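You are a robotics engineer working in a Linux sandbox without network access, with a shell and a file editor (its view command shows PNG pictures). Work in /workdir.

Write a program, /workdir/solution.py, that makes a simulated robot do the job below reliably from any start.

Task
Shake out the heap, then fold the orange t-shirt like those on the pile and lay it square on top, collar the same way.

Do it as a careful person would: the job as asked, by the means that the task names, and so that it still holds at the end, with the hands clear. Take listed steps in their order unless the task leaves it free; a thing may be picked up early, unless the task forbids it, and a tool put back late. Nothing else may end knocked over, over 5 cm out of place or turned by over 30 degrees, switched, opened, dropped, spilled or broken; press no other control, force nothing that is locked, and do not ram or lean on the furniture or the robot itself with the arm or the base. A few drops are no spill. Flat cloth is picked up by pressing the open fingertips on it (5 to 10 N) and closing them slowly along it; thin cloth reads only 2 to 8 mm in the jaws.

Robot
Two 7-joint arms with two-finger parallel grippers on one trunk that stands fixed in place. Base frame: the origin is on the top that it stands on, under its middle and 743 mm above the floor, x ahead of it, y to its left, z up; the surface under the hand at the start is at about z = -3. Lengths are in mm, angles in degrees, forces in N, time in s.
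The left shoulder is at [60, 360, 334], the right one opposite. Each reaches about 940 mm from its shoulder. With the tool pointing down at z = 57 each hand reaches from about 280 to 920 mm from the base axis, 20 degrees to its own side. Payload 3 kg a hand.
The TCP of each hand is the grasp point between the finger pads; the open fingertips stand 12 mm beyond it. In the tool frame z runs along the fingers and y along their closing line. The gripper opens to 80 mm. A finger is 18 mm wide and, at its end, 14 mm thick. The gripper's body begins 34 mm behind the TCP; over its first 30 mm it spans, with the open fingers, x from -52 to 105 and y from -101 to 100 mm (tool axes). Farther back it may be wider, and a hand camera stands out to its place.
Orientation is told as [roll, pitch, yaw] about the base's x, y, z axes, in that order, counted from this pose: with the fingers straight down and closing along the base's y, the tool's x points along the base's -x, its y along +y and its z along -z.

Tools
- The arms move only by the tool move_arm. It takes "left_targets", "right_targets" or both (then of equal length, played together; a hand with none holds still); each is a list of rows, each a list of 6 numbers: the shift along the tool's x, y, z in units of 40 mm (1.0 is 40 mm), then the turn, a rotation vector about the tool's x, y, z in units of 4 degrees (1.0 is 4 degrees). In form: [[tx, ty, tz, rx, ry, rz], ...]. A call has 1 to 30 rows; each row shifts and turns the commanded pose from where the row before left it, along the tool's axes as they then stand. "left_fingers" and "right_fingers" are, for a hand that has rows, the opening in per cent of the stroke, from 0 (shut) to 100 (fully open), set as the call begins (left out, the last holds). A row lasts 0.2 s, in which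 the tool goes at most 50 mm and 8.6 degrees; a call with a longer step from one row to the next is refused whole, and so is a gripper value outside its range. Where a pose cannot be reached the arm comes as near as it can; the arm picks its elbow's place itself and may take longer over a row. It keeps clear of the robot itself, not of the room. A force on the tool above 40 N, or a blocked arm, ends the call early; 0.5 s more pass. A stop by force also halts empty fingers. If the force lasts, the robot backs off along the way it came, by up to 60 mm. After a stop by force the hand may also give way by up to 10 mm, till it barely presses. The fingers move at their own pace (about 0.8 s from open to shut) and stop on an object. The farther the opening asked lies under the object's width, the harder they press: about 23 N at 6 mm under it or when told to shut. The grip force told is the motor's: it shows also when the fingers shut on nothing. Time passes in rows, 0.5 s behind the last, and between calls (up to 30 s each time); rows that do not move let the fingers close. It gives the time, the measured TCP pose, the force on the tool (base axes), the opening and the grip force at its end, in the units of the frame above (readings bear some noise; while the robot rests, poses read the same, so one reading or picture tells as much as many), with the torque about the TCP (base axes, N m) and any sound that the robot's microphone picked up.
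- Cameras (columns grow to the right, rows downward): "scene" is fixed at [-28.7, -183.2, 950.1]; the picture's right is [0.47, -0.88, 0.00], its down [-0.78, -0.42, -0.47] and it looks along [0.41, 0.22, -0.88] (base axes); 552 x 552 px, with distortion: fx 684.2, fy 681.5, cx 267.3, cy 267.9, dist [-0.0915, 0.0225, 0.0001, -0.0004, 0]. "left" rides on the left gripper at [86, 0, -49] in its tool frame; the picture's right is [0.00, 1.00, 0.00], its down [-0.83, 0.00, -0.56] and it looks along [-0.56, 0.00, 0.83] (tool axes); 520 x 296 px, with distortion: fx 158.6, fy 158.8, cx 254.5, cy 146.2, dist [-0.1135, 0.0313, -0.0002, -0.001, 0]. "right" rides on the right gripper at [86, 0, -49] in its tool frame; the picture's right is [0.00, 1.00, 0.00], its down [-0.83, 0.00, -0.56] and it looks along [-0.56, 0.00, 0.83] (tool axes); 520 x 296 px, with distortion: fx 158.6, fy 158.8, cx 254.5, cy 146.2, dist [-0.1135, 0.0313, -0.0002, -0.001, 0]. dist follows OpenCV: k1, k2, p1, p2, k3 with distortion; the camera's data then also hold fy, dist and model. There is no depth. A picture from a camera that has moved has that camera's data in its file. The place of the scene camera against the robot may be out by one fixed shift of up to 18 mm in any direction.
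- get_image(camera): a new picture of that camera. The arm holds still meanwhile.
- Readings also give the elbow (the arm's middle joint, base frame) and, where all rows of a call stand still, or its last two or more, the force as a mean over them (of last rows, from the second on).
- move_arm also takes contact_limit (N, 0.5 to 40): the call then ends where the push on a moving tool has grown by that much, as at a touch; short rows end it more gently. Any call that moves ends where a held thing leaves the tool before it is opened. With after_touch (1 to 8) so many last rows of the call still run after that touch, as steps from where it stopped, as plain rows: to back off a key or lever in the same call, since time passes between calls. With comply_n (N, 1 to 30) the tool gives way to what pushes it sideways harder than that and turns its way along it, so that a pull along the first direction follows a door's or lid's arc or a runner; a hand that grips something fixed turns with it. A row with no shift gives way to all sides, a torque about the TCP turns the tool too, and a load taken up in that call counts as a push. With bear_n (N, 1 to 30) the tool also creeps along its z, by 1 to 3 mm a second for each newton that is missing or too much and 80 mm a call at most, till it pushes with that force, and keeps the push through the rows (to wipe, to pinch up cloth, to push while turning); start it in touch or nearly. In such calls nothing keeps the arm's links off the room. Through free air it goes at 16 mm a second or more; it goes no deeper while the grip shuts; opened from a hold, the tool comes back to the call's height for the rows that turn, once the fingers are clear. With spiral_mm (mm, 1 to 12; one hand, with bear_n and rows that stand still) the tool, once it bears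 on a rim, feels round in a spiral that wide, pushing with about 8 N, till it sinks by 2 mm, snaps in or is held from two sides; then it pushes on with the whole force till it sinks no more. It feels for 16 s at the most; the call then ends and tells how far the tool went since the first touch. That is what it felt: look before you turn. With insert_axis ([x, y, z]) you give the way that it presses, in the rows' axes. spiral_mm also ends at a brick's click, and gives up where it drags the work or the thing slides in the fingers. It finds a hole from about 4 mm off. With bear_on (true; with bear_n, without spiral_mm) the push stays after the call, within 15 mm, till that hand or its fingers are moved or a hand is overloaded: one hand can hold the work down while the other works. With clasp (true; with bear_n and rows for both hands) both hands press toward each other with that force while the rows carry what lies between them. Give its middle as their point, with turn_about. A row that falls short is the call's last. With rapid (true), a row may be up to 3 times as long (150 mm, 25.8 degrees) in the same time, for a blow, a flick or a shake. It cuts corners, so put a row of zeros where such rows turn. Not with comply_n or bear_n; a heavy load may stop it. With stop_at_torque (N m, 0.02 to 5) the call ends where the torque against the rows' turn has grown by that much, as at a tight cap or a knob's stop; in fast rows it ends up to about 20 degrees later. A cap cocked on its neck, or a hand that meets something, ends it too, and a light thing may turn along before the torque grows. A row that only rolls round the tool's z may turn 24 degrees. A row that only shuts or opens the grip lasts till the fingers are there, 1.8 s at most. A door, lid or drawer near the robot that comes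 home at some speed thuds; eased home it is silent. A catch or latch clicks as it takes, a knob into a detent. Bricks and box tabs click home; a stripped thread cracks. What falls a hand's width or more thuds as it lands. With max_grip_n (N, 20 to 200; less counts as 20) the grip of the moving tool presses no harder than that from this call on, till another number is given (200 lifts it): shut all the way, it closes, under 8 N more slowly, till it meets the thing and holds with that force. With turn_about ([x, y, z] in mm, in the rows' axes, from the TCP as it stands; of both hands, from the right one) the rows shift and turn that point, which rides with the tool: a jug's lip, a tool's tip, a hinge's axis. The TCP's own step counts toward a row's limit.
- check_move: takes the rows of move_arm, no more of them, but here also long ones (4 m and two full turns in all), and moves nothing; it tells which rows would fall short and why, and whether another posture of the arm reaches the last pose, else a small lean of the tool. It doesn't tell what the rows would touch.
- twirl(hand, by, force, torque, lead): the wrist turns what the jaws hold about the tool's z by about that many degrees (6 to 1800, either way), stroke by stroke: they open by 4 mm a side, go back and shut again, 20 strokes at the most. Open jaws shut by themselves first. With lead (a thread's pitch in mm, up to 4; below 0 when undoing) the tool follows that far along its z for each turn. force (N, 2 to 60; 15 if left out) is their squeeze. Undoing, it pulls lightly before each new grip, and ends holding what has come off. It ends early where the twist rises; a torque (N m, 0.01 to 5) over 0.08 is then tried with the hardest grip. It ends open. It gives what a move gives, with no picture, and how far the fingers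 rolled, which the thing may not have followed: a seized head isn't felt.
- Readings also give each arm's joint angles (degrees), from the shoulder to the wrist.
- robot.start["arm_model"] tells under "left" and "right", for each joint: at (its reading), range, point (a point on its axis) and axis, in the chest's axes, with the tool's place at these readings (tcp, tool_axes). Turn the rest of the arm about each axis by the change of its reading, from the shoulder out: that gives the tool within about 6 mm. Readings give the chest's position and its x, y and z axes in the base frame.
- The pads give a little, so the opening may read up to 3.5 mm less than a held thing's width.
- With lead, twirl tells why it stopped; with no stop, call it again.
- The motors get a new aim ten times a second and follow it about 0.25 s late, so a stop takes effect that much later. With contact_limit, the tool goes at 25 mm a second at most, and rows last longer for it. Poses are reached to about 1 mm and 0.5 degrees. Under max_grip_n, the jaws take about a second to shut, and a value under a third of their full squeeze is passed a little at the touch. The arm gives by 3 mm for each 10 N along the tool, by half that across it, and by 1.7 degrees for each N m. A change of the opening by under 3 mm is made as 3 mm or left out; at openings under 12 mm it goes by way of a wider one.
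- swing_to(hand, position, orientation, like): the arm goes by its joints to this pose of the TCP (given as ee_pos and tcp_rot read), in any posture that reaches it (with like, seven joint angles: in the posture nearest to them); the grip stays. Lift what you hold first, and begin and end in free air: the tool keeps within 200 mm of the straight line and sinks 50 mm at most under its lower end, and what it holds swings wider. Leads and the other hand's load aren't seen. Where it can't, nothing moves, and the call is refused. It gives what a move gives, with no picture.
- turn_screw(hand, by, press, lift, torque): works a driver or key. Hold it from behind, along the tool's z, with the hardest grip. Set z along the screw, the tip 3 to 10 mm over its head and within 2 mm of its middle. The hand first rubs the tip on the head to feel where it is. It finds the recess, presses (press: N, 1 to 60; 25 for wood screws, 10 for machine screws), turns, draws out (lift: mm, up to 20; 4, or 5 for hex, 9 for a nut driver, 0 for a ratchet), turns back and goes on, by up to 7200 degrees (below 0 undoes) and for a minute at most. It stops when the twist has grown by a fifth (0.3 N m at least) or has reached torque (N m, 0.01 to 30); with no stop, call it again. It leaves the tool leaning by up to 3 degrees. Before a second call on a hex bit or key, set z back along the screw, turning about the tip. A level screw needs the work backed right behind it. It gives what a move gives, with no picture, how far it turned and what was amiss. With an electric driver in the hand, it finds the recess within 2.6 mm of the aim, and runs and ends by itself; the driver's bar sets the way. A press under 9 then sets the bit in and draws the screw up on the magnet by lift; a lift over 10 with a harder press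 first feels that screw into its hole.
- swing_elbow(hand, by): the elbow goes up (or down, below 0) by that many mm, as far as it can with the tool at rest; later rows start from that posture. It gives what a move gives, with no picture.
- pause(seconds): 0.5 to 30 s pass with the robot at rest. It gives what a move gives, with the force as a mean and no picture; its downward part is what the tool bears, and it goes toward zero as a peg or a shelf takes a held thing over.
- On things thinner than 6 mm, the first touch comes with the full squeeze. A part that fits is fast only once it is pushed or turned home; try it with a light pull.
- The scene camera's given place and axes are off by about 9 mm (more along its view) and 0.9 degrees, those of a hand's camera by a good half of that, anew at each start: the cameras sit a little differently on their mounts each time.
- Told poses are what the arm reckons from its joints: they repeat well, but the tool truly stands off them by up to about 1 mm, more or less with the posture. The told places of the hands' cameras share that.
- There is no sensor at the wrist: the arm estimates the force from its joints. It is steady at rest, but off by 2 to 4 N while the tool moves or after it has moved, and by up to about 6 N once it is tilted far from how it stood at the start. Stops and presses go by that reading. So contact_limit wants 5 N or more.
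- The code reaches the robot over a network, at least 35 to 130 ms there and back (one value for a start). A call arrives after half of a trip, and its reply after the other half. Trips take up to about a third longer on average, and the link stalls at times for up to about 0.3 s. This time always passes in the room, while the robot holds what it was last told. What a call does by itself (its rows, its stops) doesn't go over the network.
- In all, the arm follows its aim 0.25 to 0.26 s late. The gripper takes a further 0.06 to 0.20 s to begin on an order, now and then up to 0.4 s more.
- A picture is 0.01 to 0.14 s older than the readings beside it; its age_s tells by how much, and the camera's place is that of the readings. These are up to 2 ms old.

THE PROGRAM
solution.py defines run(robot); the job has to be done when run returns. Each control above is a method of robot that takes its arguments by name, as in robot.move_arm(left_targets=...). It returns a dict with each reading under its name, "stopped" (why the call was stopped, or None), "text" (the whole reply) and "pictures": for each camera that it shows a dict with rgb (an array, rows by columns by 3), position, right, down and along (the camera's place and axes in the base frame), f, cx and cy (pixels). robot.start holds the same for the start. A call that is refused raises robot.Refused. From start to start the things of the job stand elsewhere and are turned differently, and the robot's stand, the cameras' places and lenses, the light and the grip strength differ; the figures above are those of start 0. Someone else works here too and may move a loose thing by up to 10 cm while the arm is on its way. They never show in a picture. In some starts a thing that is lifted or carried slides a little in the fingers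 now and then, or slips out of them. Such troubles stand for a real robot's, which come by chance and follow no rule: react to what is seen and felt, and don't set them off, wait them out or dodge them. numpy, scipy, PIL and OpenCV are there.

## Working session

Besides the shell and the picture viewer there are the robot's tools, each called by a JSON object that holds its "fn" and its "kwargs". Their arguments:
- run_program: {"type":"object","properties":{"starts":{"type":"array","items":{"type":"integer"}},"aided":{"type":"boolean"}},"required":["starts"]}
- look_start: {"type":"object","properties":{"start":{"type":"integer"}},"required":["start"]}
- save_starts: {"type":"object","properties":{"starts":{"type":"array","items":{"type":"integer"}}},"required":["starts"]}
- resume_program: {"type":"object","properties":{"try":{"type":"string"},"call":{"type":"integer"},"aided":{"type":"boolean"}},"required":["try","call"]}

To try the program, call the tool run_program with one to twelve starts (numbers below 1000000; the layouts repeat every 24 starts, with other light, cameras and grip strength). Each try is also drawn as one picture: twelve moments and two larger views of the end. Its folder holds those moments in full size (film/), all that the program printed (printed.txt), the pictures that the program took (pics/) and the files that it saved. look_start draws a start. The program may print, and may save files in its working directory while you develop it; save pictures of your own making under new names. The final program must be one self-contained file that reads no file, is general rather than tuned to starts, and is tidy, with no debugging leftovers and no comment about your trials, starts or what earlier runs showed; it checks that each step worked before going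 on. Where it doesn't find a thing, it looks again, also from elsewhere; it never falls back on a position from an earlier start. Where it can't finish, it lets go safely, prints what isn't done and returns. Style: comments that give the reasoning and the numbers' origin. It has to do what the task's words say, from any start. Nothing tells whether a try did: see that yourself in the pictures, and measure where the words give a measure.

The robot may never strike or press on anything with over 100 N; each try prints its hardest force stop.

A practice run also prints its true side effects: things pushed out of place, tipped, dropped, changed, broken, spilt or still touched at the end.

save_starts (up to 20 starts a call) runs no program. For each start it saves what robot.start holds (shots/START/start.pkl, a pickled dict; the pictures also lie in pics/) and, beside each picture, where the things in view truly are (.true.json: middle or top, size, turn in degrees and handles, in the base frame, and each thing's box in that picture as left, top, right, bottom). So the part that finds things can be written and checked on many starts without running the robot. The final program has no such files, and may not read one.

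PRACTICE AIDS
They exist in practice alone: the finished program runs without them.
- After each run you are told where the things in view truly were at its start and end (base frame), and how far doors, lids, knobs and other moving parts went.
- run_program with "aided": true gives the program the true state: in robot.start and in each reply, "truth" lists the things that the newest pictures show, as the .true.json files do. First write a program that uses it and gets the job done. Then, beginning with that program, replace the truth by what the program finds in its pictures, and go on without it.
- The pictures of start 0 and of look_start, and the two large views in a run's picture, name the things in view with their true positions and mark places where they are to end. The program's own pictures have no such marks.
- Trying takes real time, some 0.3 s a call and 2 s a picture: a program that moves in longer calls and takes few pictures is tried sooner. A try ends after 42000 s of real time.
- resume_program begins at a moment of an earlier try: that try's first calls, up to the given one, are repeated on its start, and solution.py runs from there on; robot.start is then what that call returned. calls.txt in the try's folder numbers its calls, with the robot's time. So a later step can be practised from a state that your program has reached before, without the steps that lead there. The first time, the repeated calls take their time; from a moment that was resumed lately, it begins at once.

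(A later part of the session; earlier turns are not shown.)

View /tmp/a.png

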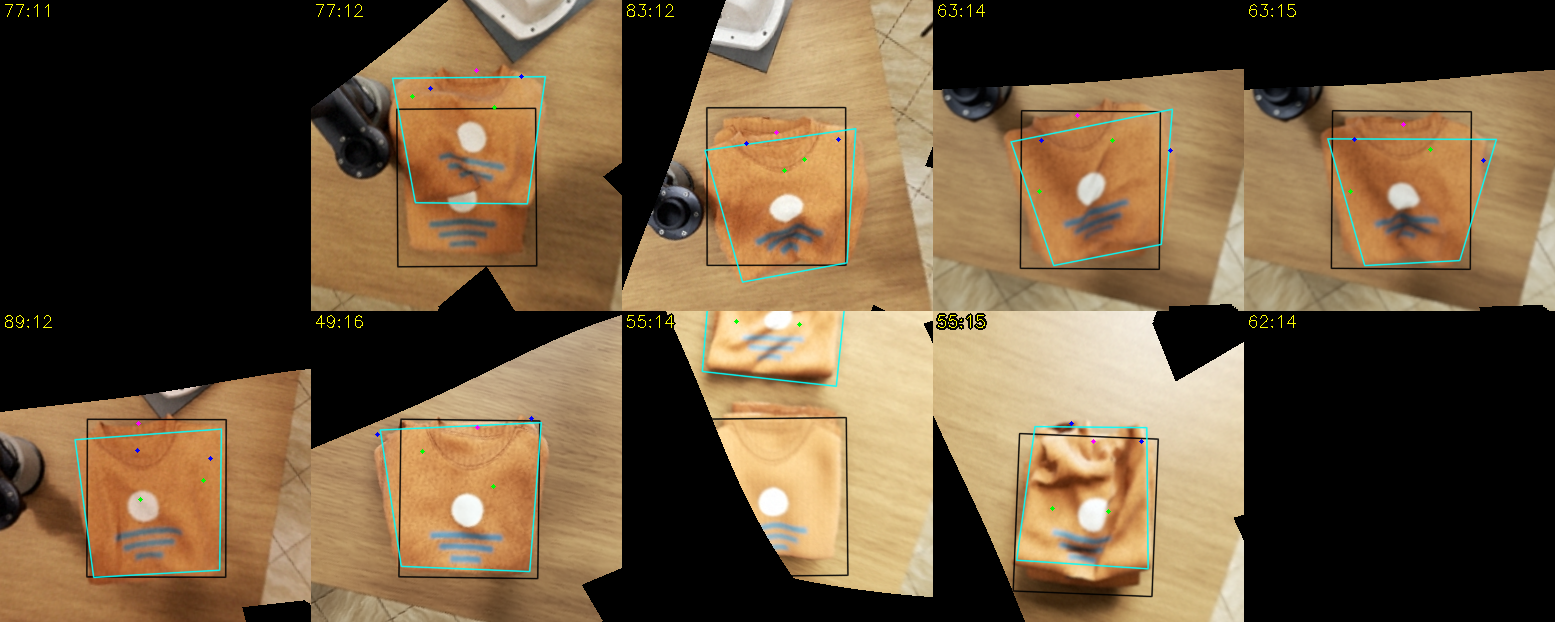

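```bash
cd /workdir
cat > /tmp/t.py <<'E'
import sys; sys.path.insert(0,'/workdir/dev')
from show import *
import re
ims=[];names=[]
for n in (77,83,62,63,89,46,48,55,49):
    d=f'runs/041_start{n}'; L=open(d+'/log.txt').read(); k=int(re.findall(r'LOOK (\d+)',L[:L.index('PRINT')])[-1])
    for j in (k-1,k):
        im,t=draw(f'{d}/look{j:02d}.pkl',260,False,270 if j<k else 170); ims.append(im); names.append(t)
tile(ims,6,'/tmp/a.png',names)
E
python3 /tmp/t.py; tail -22 runs/041_start49/calls.txt | cut -c1-110; ls runs/041_start49/pics | tail -14; ls runs/041_start49/film
```

```text
282 575.5 s get_image
283 579.0 s swing_to
284 582.8 s swing_to
285 584.8 s swing_to
286 584.9 s check_move
287 586.9 s move_arm
288 590.7 s move_arm
289 592.1 s move_arm
290 593.3 s move_arm
291 594.1 s move_arm
292 594.8 s move_arm
293 600.5 s move_arm
294 600.6 s get_image
295 600.7 s get_image
296 605.8 s move_arm
297 607.3 s move_arm
298 608.9 s move_arm
299 610.2 s move_arm
300 614.1 s swing_to
301 617.8 s swing_to
302 619.0 s move_arm
303 619.0 s get_image
303_left.json
303_left.png
304_right.json
304_right.png
324_left.json
324_left.png
327_left.json
327_left.png
340_left.json
340_left.png
341_right.json
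341_right.png
349_left.json
349_left.png
00_0s.png
01_23s.png
02_53s.png
03_84s.png
04_110s.png
05_143s.png
06_197s.png
07_247s.png
08_307s.png
09_384s.png
10_507s.png
11_619s.png
```

View /tmp/a.png

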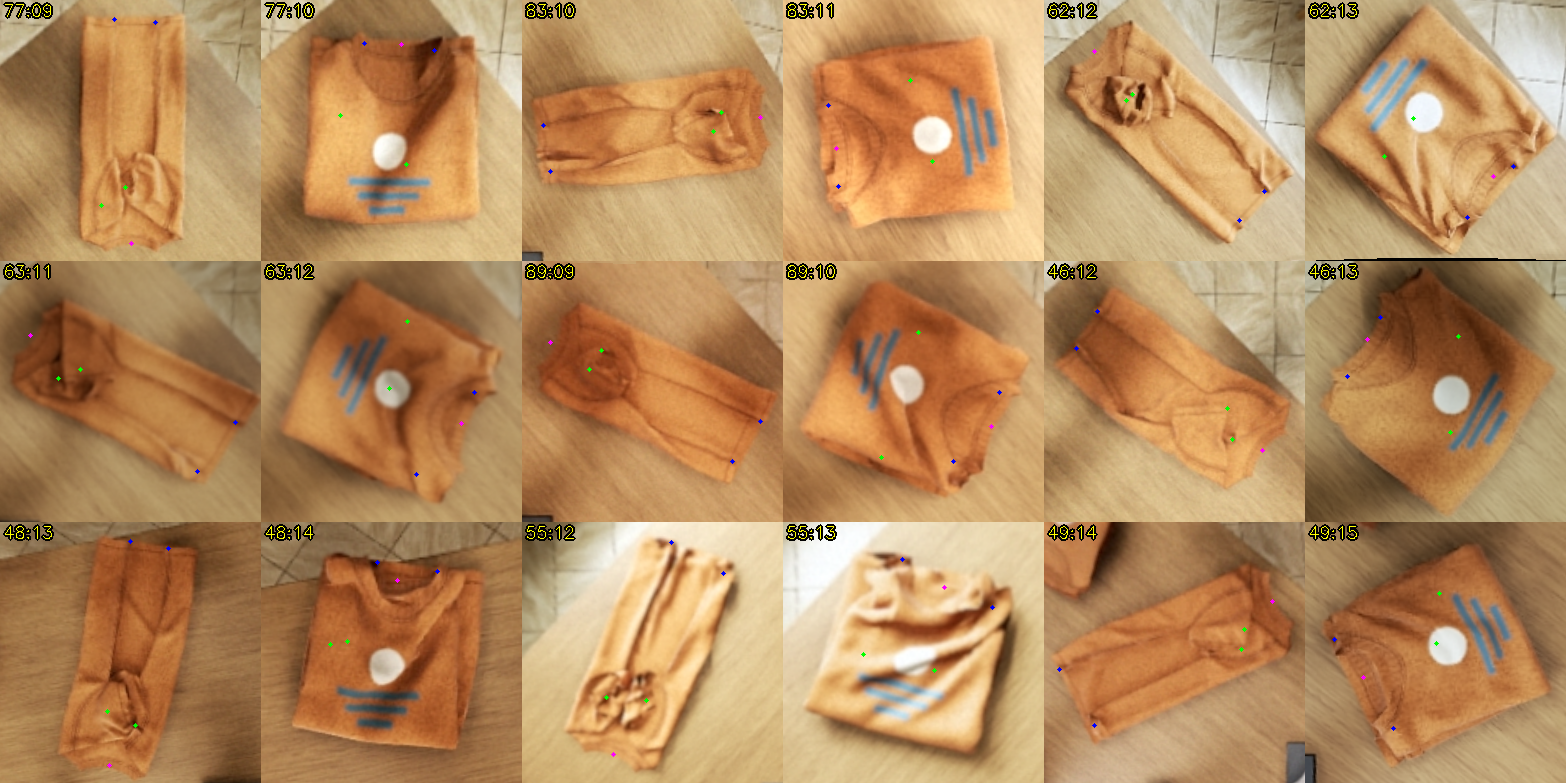

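```bash
cd /workdir && cat > /tmp/t.py <<'E'
import sys,glob,json; sys.path.insert(0,'/workdir/dev')
from tile import tile
import cv2,numpy as np
ims=[];names=[]
for n in (49,89,83):
    fs=sorted(glob.glob(f'runs/041_start{n}/pics/*.png')); k=[i for i in range(len(fs)-1) if int(fs[i+1].split('/')[-1][:3])-int(fs[i].split('/')[-1][:3])==1 and 'left' in fs[i]][-1]
    for f in fs[k:k+2]: ims.append(cv2.imread(f)); names.append(f[9:])
tile(ims,3,'/tmp/a.png',names)
E
python3 /tmp/t.py; for n in 33 46 48 62; do echo == $n; bash dev/lg.sh < runs/041_start$n/log.txt | grep -v "let_go" | tail -7 | cut -c1-330; done; cat dev/snaps.py dev/e14.py
```

```text
== 33
t=368.8 fold>pinch 2 0  r:[399.3,-425.0,8.5,62.6,-13.9,1.8] F[0.4,-0.9,2.3] w24.9 l:[519.0,-293.0,14.5,-104.4,-18.5,4.6] F[-0.4,0.0,-1.1] w29.1
t=369.7 pinch>stay 1 None r:[399.5,-424.9,8.3,62.7,-13.9,1.5] F[0.5,-1.1,4.7] w9.9 l:[518.5,-293.0,14.0,-104.4,-18.5,4.5] F[-0.7,0.4,-1.0] w10.5
t=371.2 pinch>stay 1 None r:[399.7,-425.3,8.6,62.7,-14.1,1.5] F[1.5,-0.4,4.6] w4.2 l:[518.4,-293.2,13.5,-104.4,-18.5,4.4] F[-1.0,0.7,-0.6] w2.4
t=372.0 pinch>stay 1 None r:[399.7,-425.3,8.6,62.7,-14.1,1.5] F[1.6,-0.2,4.5] w4.2 l:[518.4,-293.2,13.5,-104.4,-18.5,4.4] F[-0.9,0.7,-0.5] w2.4
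t=378.6 fold>bear 30 None r:[173.7,-244.4,119.9,52.8,50.1,11.7] F[0.0,0.6,0.2] w3.9 l:[278.2,-103.3,126.2,-125.0,-54.8,4.4] F[0.7,0.3,-0.1] w2.1
t=381.3 fold>bear 16 None stopped in row 6 (left hand): the arm was blocked (arm near the other arm); the commanded r:[117.4,-200.4,69.3,52.2,48.5,-2.6] F[-0.1,-0.5,0.0] w3.9 l:[220.4,-56.5,72.2,-130.9,-44.6,7.3] F[0.6,1.2,-0.4] w2.1
FAIL stopped in row 6 (left hand): the arm was blocked (arm near the other arm); the commanded pose is now the measured one {'right': ([ 69.6,-163.7, 25. , 84.9, 38.6, 14.9]),'left': ([ 170.7, -17.9, 25. ,-141.2, -26.8, 4.7])} t: 381.3 | left_ee_pos: [220.4,-56.5,72.2] | left_tcp_rot: [7.3,-44.6,-130.9] | left_contact_force: [0.
== 46
SWING right [ 75.3 86.5 180. -21.9 0.9 -16.2] it found no way there; nothing moved
SWING right [ 75.3 86.5 180. -21.9 0.9 -16.2] it found no way there; nothing moved
SWING right [ 75.3 86.5 180. -21.9 0.9 -16.2] it found no way there; nothing moved
SWING right [ 75.3 86.5 180. -21.9 0.9 -16.2] it found no way there; nothing moved
SWING right [ 75.3 86.5 180. -21.9 0.9 -16.2] it found no way there; nothing moved
SWING right [ 75.3 86.5 180. -21.9 0.9 -16.2] it found no way there; nothing moved
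SWING right [ 75.3 86.5 180. -21.9 0.9 -16.2] it found no way there; nothing moved
== 48
t=584.3 press>touch 27 None  stopped in row 13 (left hand): the force on the tool changed by as much as was asked; the l:[559.1,-137.6,19.4,-10.0,0.0,0.4] F[0.1,-0.6,3.1] w79.9
t=590.9 line_up>slide 30 None l:[528.2,-113.2,18.1,-69.6,-0.5,0.4] F[-0.9,-0.9,1.1] w79.9
t=597.5 line_up>slide 30 None l:[500.9,-97.7,17.9,-131.9,-0.5,-0.1] F[0.7,-0.6,-1.1] w79.9
t=604.0 line_up>slide 29 None l:[468.2,-88.7,18.5,-192.2,0.0,-0.1] F[0.1,-2.1,1.0] w79.9
t=605.6 slide>rise 5 None l:[468.9,-88.5,149.9,-192.2,0.0,-0.1] F[-1.2,-1.2,-2.6] w79.9
SLID (([-116.6, 32.2]),177.7)
LOOK 15
== 62
FAIL a hand fell short of its aim {'right': ([-390.2, -43. , 61.4, 36.2, 2.4, -20.1])} t: 754.9 | left_ee_pos: [-196.1,-45.3,235.8] | left_tcp_rot: [-37.4,-76.8,177.0] | left_contact_force: [2.5,-0.1,-0.7] | left_ft_torque: [-0.0,0.4,-0.0] | left_gripper_width: 35.9 | left_grip_force: 0.0 | left_joint angles: [67.6,26.4,34.4,120
t=778.4 survey>stay 1 80 l:[430.0,250.1,450.1,0.0,34.0,0.0] F[1.8,-1.4,0.2] w79.9 r:[429.4,-250.0,450.2,0.1,33.9,0.0] F[-0.3,-1.3,-0.4] w79.9
t=782.0 survey>stay 1 80 l:[350.1,180.1,450.3,0.3,60.0,0.3] F[3.1,-0.2,-1.5] w79.9 r:[350.1,-180.1,449.9,0.3,60.2,0.2] F[2.1,-0.6,-1.6] w79.9
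t=786.3 survey>stay 1 80 l:[540.1,329.9,400.0,0.1,15.1,0.1] F[0.1,-1.3,-0.9] w79.9 r:[540.0,-329.9,400.0,0.1,15.1,-0.2] F[1.3,0.4,-0.4] w79.9
SWING right [ 499.9 -419.1 540. -22. 34. 0. ] it found no way there; nothing moved
SWING right [-181.2 153.5 279.9 67.9 17.2 0.2] it found no way there; nothing moved
SWING right [-181.2 153.5 279.9 67.9 17.2 0.2] it found no way there; nothing moved
# snaps.py out cols zoom files : fingertip crops
import sys,cv2,os; sys.path.insert(0,'/workdir/dev')
from tile import tile
z=float(sys.argv[3]); ims=[]
for f in sys.argv[4:]:
    im=cv2.imread(f)
    if im.shape[1]==520 and not any(k in f for k in('hang','end','wide')): im=im[130:270,160:350]
    ims.append(cv2.resize(im,(int(190*z),int(140*z)),interpolation=cv2.INTER_CUBIC))
tile(ims,int(sys.argv[2]),sys.argv[1],[os.path.basename(f)[4:-4] for f in sys.argv[4:]])
def run(robot):
    job=Job(robot); a=job.arms; restore(job,'023_start239/look03.pkl'); real='runs' in os.getcwd()
    v=int(os.getcwd().split('/')[-1][:3])-32 if real else int(os.environ['V'])
    try:
        job.views=[View(job.picture(h),job.cameras[h]) for h in HANDS]; cloth=find_cloth(job.views,job.table,job.table_z,job.pile); dump(job)
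        f=rect(cloth,12); bite,o=30,42; L=215; ys=(-88,88); g=Frame((400,110),0)
        if v==1: f=Frame(f.origin,f.angle+90); ys=(-70,92); g=Frame((400,110),130)
        e=np.array([edge_point(cloth,f.to_base((0,y)),-f.x) for y in ys]); el=f.to_local(e)
        P=[f.to_base(el+(s,0)) for s in (bite-o/2,bite,.6*L,.7*L)]+[g.to_base(el+(s,0)) for s in (L+10,135,62,30,15)]
        z=np.array([8,30,.75*L,L+50,L+10,140,88,35,14]); an=np.array([f.angle]*4+[g.angle]*5)+180
        H=hold(np.array(P),job.table_z+12+z,an,np.array([-5,-5,0,0,0,0,0,-15,-15]))
        if v==0: H[5:,1,5]=-np.array([35,60,0,0])
        ways=job.get_ready([(margin_parked(x),x) for x in manned(H)])
        pinch2(job,ways,o,22,f.x*.5,'p')
        a.follow({h:x[1:5] for h,x in ways.items()},CALM); snap(job,HANDS,'hang')
        a.follow({h:x[5:7] for h,x in ways.items()},CALM)
        if v==0:
            h='left'; x=ways.pop(h); snap(job,['right'],'wide'); a.stay([h],36); snap(job,['right'],'wide'); a.follow({h:raised(x[6],100)+np.append(40*g.y,[0,0,0,0])},CALM); snap(job,['right'],'wide')
        a.follow({h:x[7:] for h,x in ways.items()},GENTLE); snap(job,ways,'wide')
        job.release(ways,-g.x,32); c=job.look(g.origin); r=rect(c,g.angle); log(g.to_local(r.origin))
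    except Exception as e:
        log(traceback.format_exc()); print(repr(e))
```

View /tmp/a.png

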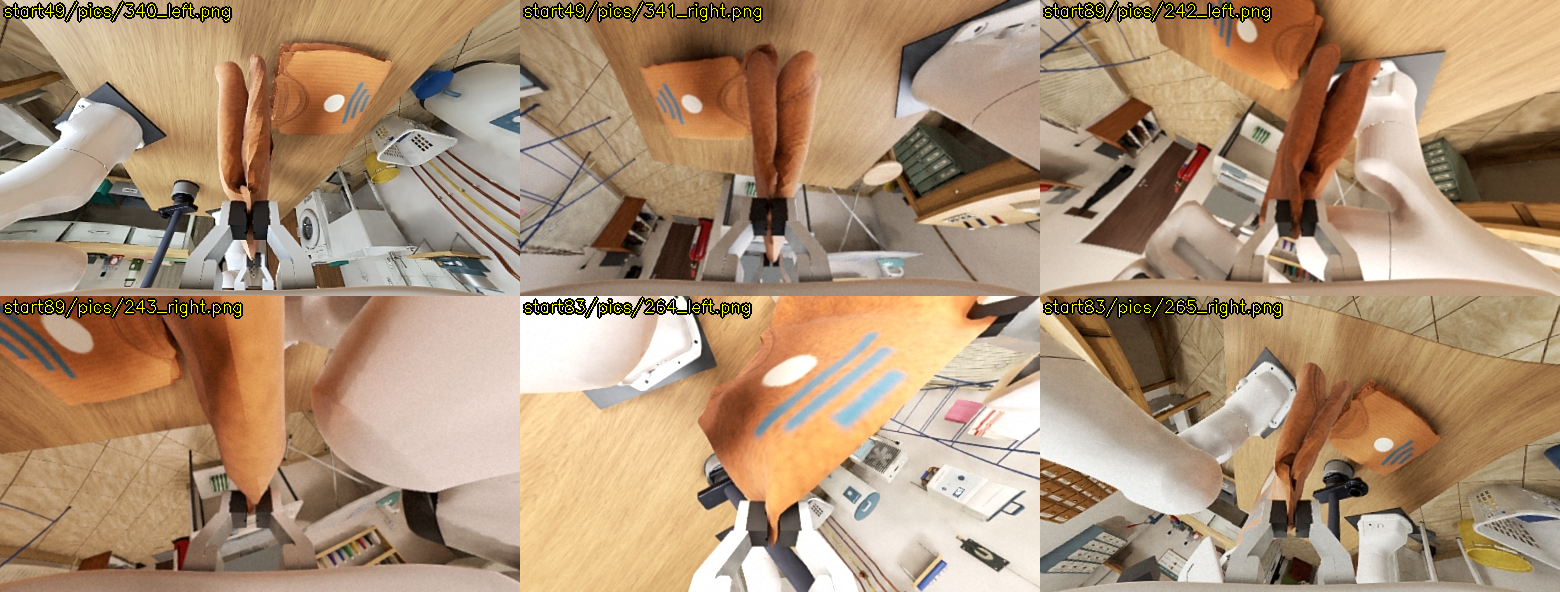

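```bash
cd /workdir && cat > dev/folds.py <<'E'
# folds.py out size run N.. : the looks during folding, turned to the shirt's frame, with pinch and release points
import sys,re; sys.path.insert(0,'/workdir/dev')
from show import *
ims=[];names=[]; size=int(sys.argv[2])
for n in sys.argv[4:]:
    dd=f'runs/{sys.argv[3]}_start{n}'; P=re.split(r'LOOK (\d+) ',open(dd+'/log.txt').read())[1:]
    for k,a in zip(P[::2],P[1::2]):
        if 'fold>bear' not in a: continue
        F=Frame.at(np.array(re.findall(r'FOLD \[(.*?)\]',a)[0].split(),float)); d=loadlook(f'{dd}/look{int(k):02d}.pkl')
        g=Grid((235,0),290,580/size); g.xy=F.to_base(g.xy); im=topdown(d,g)
        def dot(p,col,r=2): cv2.circle(im,tuple(np.int32(g.index(F.to_local(p[:2]))[::-1].round()).tolist()),r,col,-1)
        for p in d['truth']['shirt']['own_corners']: dot(p,(255,0,0))
        txt=''
        for pat,col in (('fold>pinch',(0,0,0)),('fold>bear',(255,255,255))):
            for p,w in re.findall(r'[lr]:(\[.*?\]) F\[.*?\] w([\d.]+)',[l for l in a.split('\n') if pat in l][-1]):
                p=eval(p); dot(p,col)
                if pat=='fold>bear': txt+=' %s%s p%d'%('hc'[int(F.to_local(p[:2])[0]>200)],w,p[4])
        ims.append(im[::-1,::-1]); names.append(n+txt)
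tile(ims,6,sys.argv[1],names)
E
python3 dev/folds.py /tmp/a.png 260 041 83 49 46 55 62 89
```

```text
(no output)
```

View /tmp/a.png

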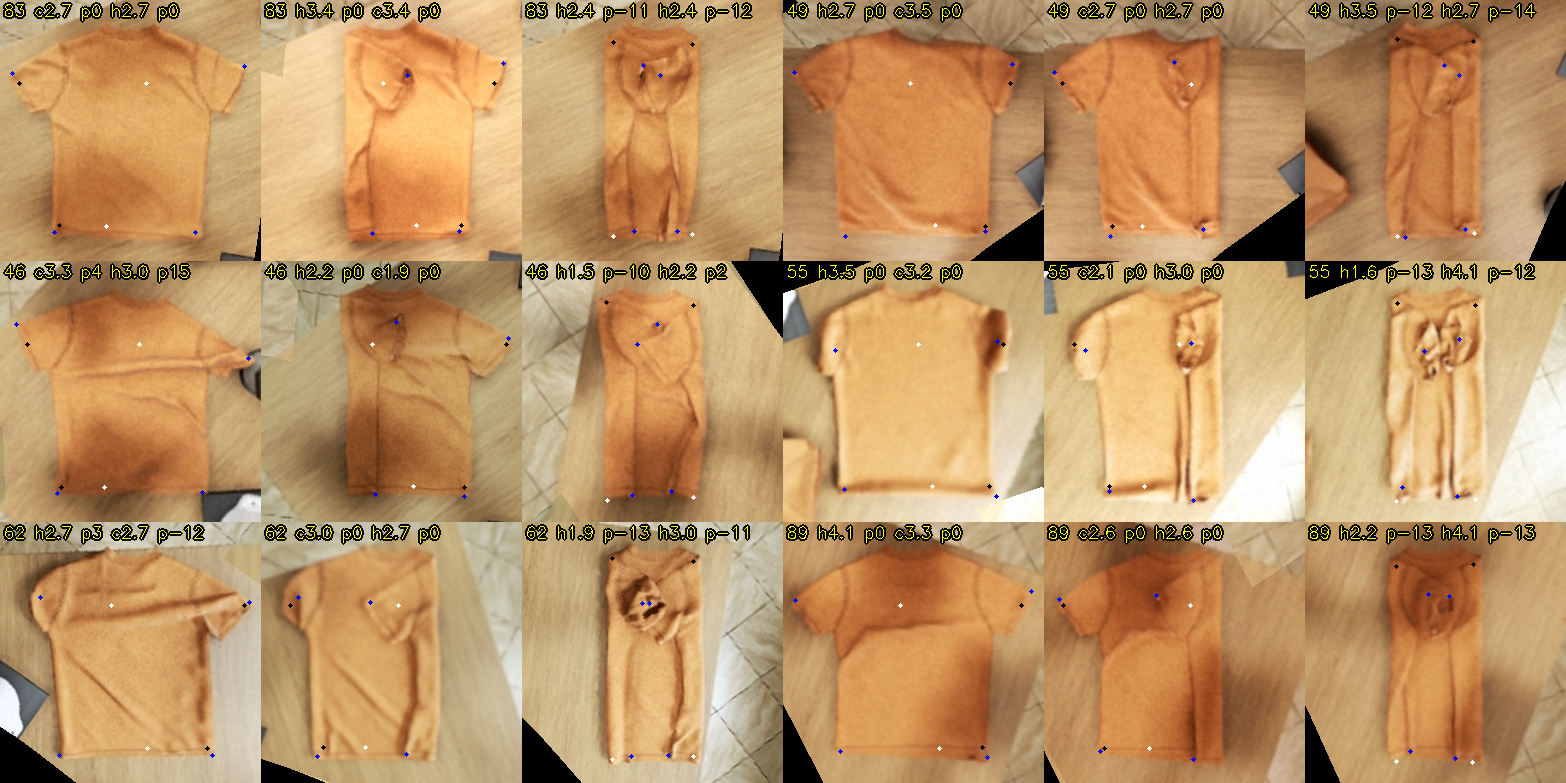

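```bash
cd /workdir
REACH=350 python3 dev/show.py /tmp/a.png 6 260 runs/041_start64:1,2,3,4,7,9 runs/041_start90:3,6,7,8 runs/041_start46:4,5 runs/041_start49:4,6 runs/041_start48:5 runs/041_start83:4 runs/041_start55:5 runs/041_start62:4; grep -h "FLAT" runs/041_start{49,83,55,63}/log.txt | bash dev/lg.sh | tr '\n' ';'
```

```text
FLAT False flaw 75.8 [-42. 11.2];FLAT False flaw 66.3 [-207. -5.6];FLAT False flaw 52.7 [-26.7 1.2];FLAT False flaw 35.7 [-112.4 9.9];FLAT False flaw 18.0 [-7.8 -1.8];FLAT False flaw 32.2 [ 3.8 42. ];FLAT False flaw 55.6 [26.6 30. ];FLAT False flaw 15.7 [ 27.1 -10.6];FLAT False flaw 38.8 [22.9 -7.8];FLAT False flaw 28.7 [ 5. 19.4];FLAT False flaw 13.4 [-46.5 26.1];FLAT False flaw 28.2 [32. 3.2];FLAT False flaw 28.3 [25.8 -0.3];FLAT False flaw 24.6 [ 32.5 -16. ];
```

View /tmp/a.png

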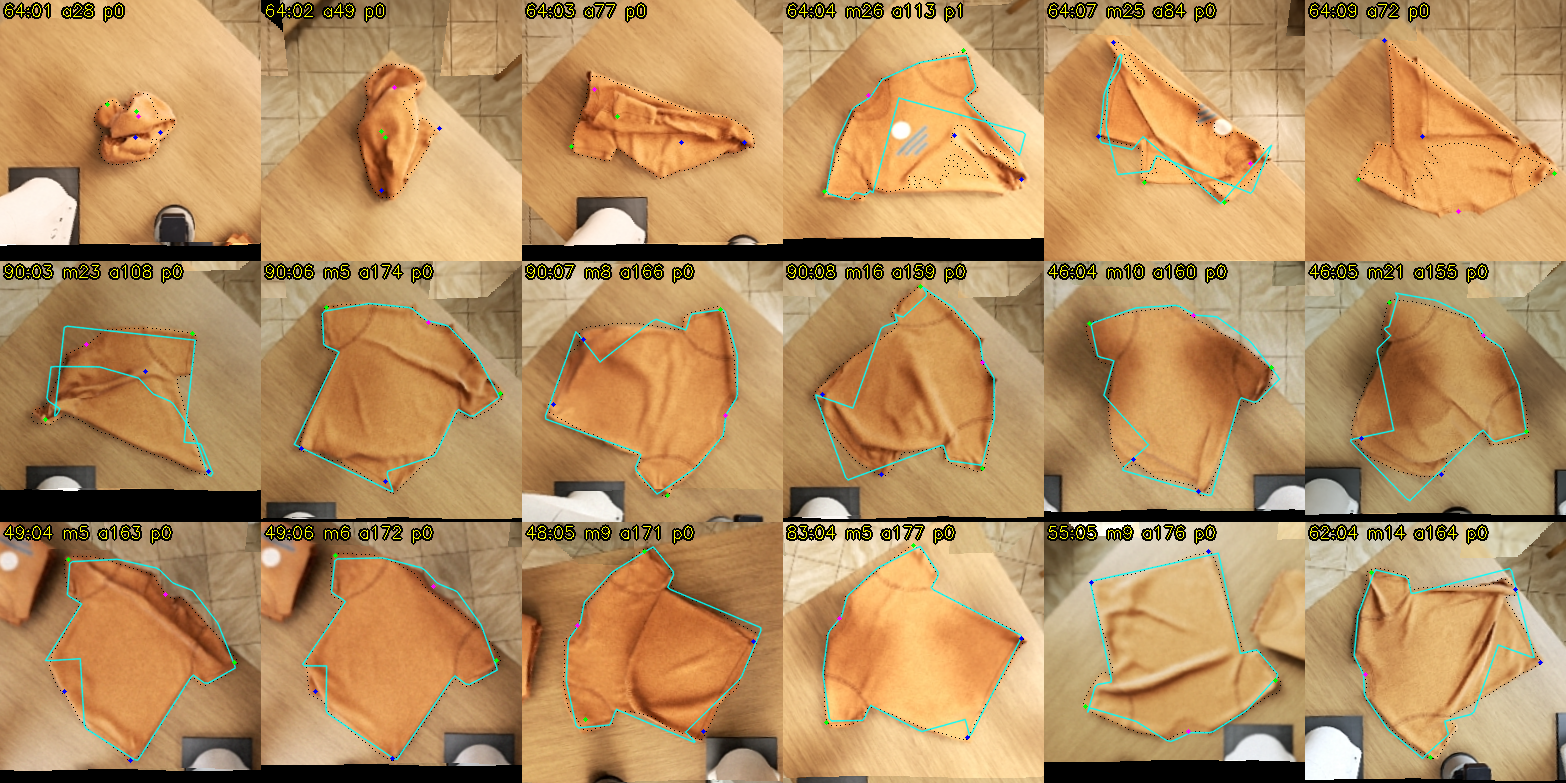

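```bash
cd /workdir && wc -l src/*.py && ls dev
```

```text
  135 src/10_base.py
  330 src/20_arms.py
  222 src/30_vision.py
  184 src/35_shirt.py
  500 src/40_plan.py
  394 src/50_job.py
 1765 total
build.sh
col.py
colours.pkl
dry.py
dry0.py
e1.py
e10.py
e11.py
e12.py
e13.py
e14.py
e15.py
e2.py
e3.py
e4.py
e5.py
e6.py
e7.py
e8.py
e9.py
ed.py
ends.py
fake.py
fing.py
folds.py
geo.py
hook.py
judge.py
lay.pkl
lays.py
lg.sh
lib0.py
lib1.py
mos.py
orth.py
pw.py
res.sh
rows.py
sheet.py
show.py
sim.py
simhook.py
simshow.py
snaps.py
sol.py
st.py
t1.py
t10.py
t11.py
t12.py
t13.py
t14.py
t15.py
t16.py
t17.py
t18.py
t19.py
t2.py
t20.py
t3.py
t4.py
t5.py
t6.py
t7.py
t8.py
t9.py
tile.py
```

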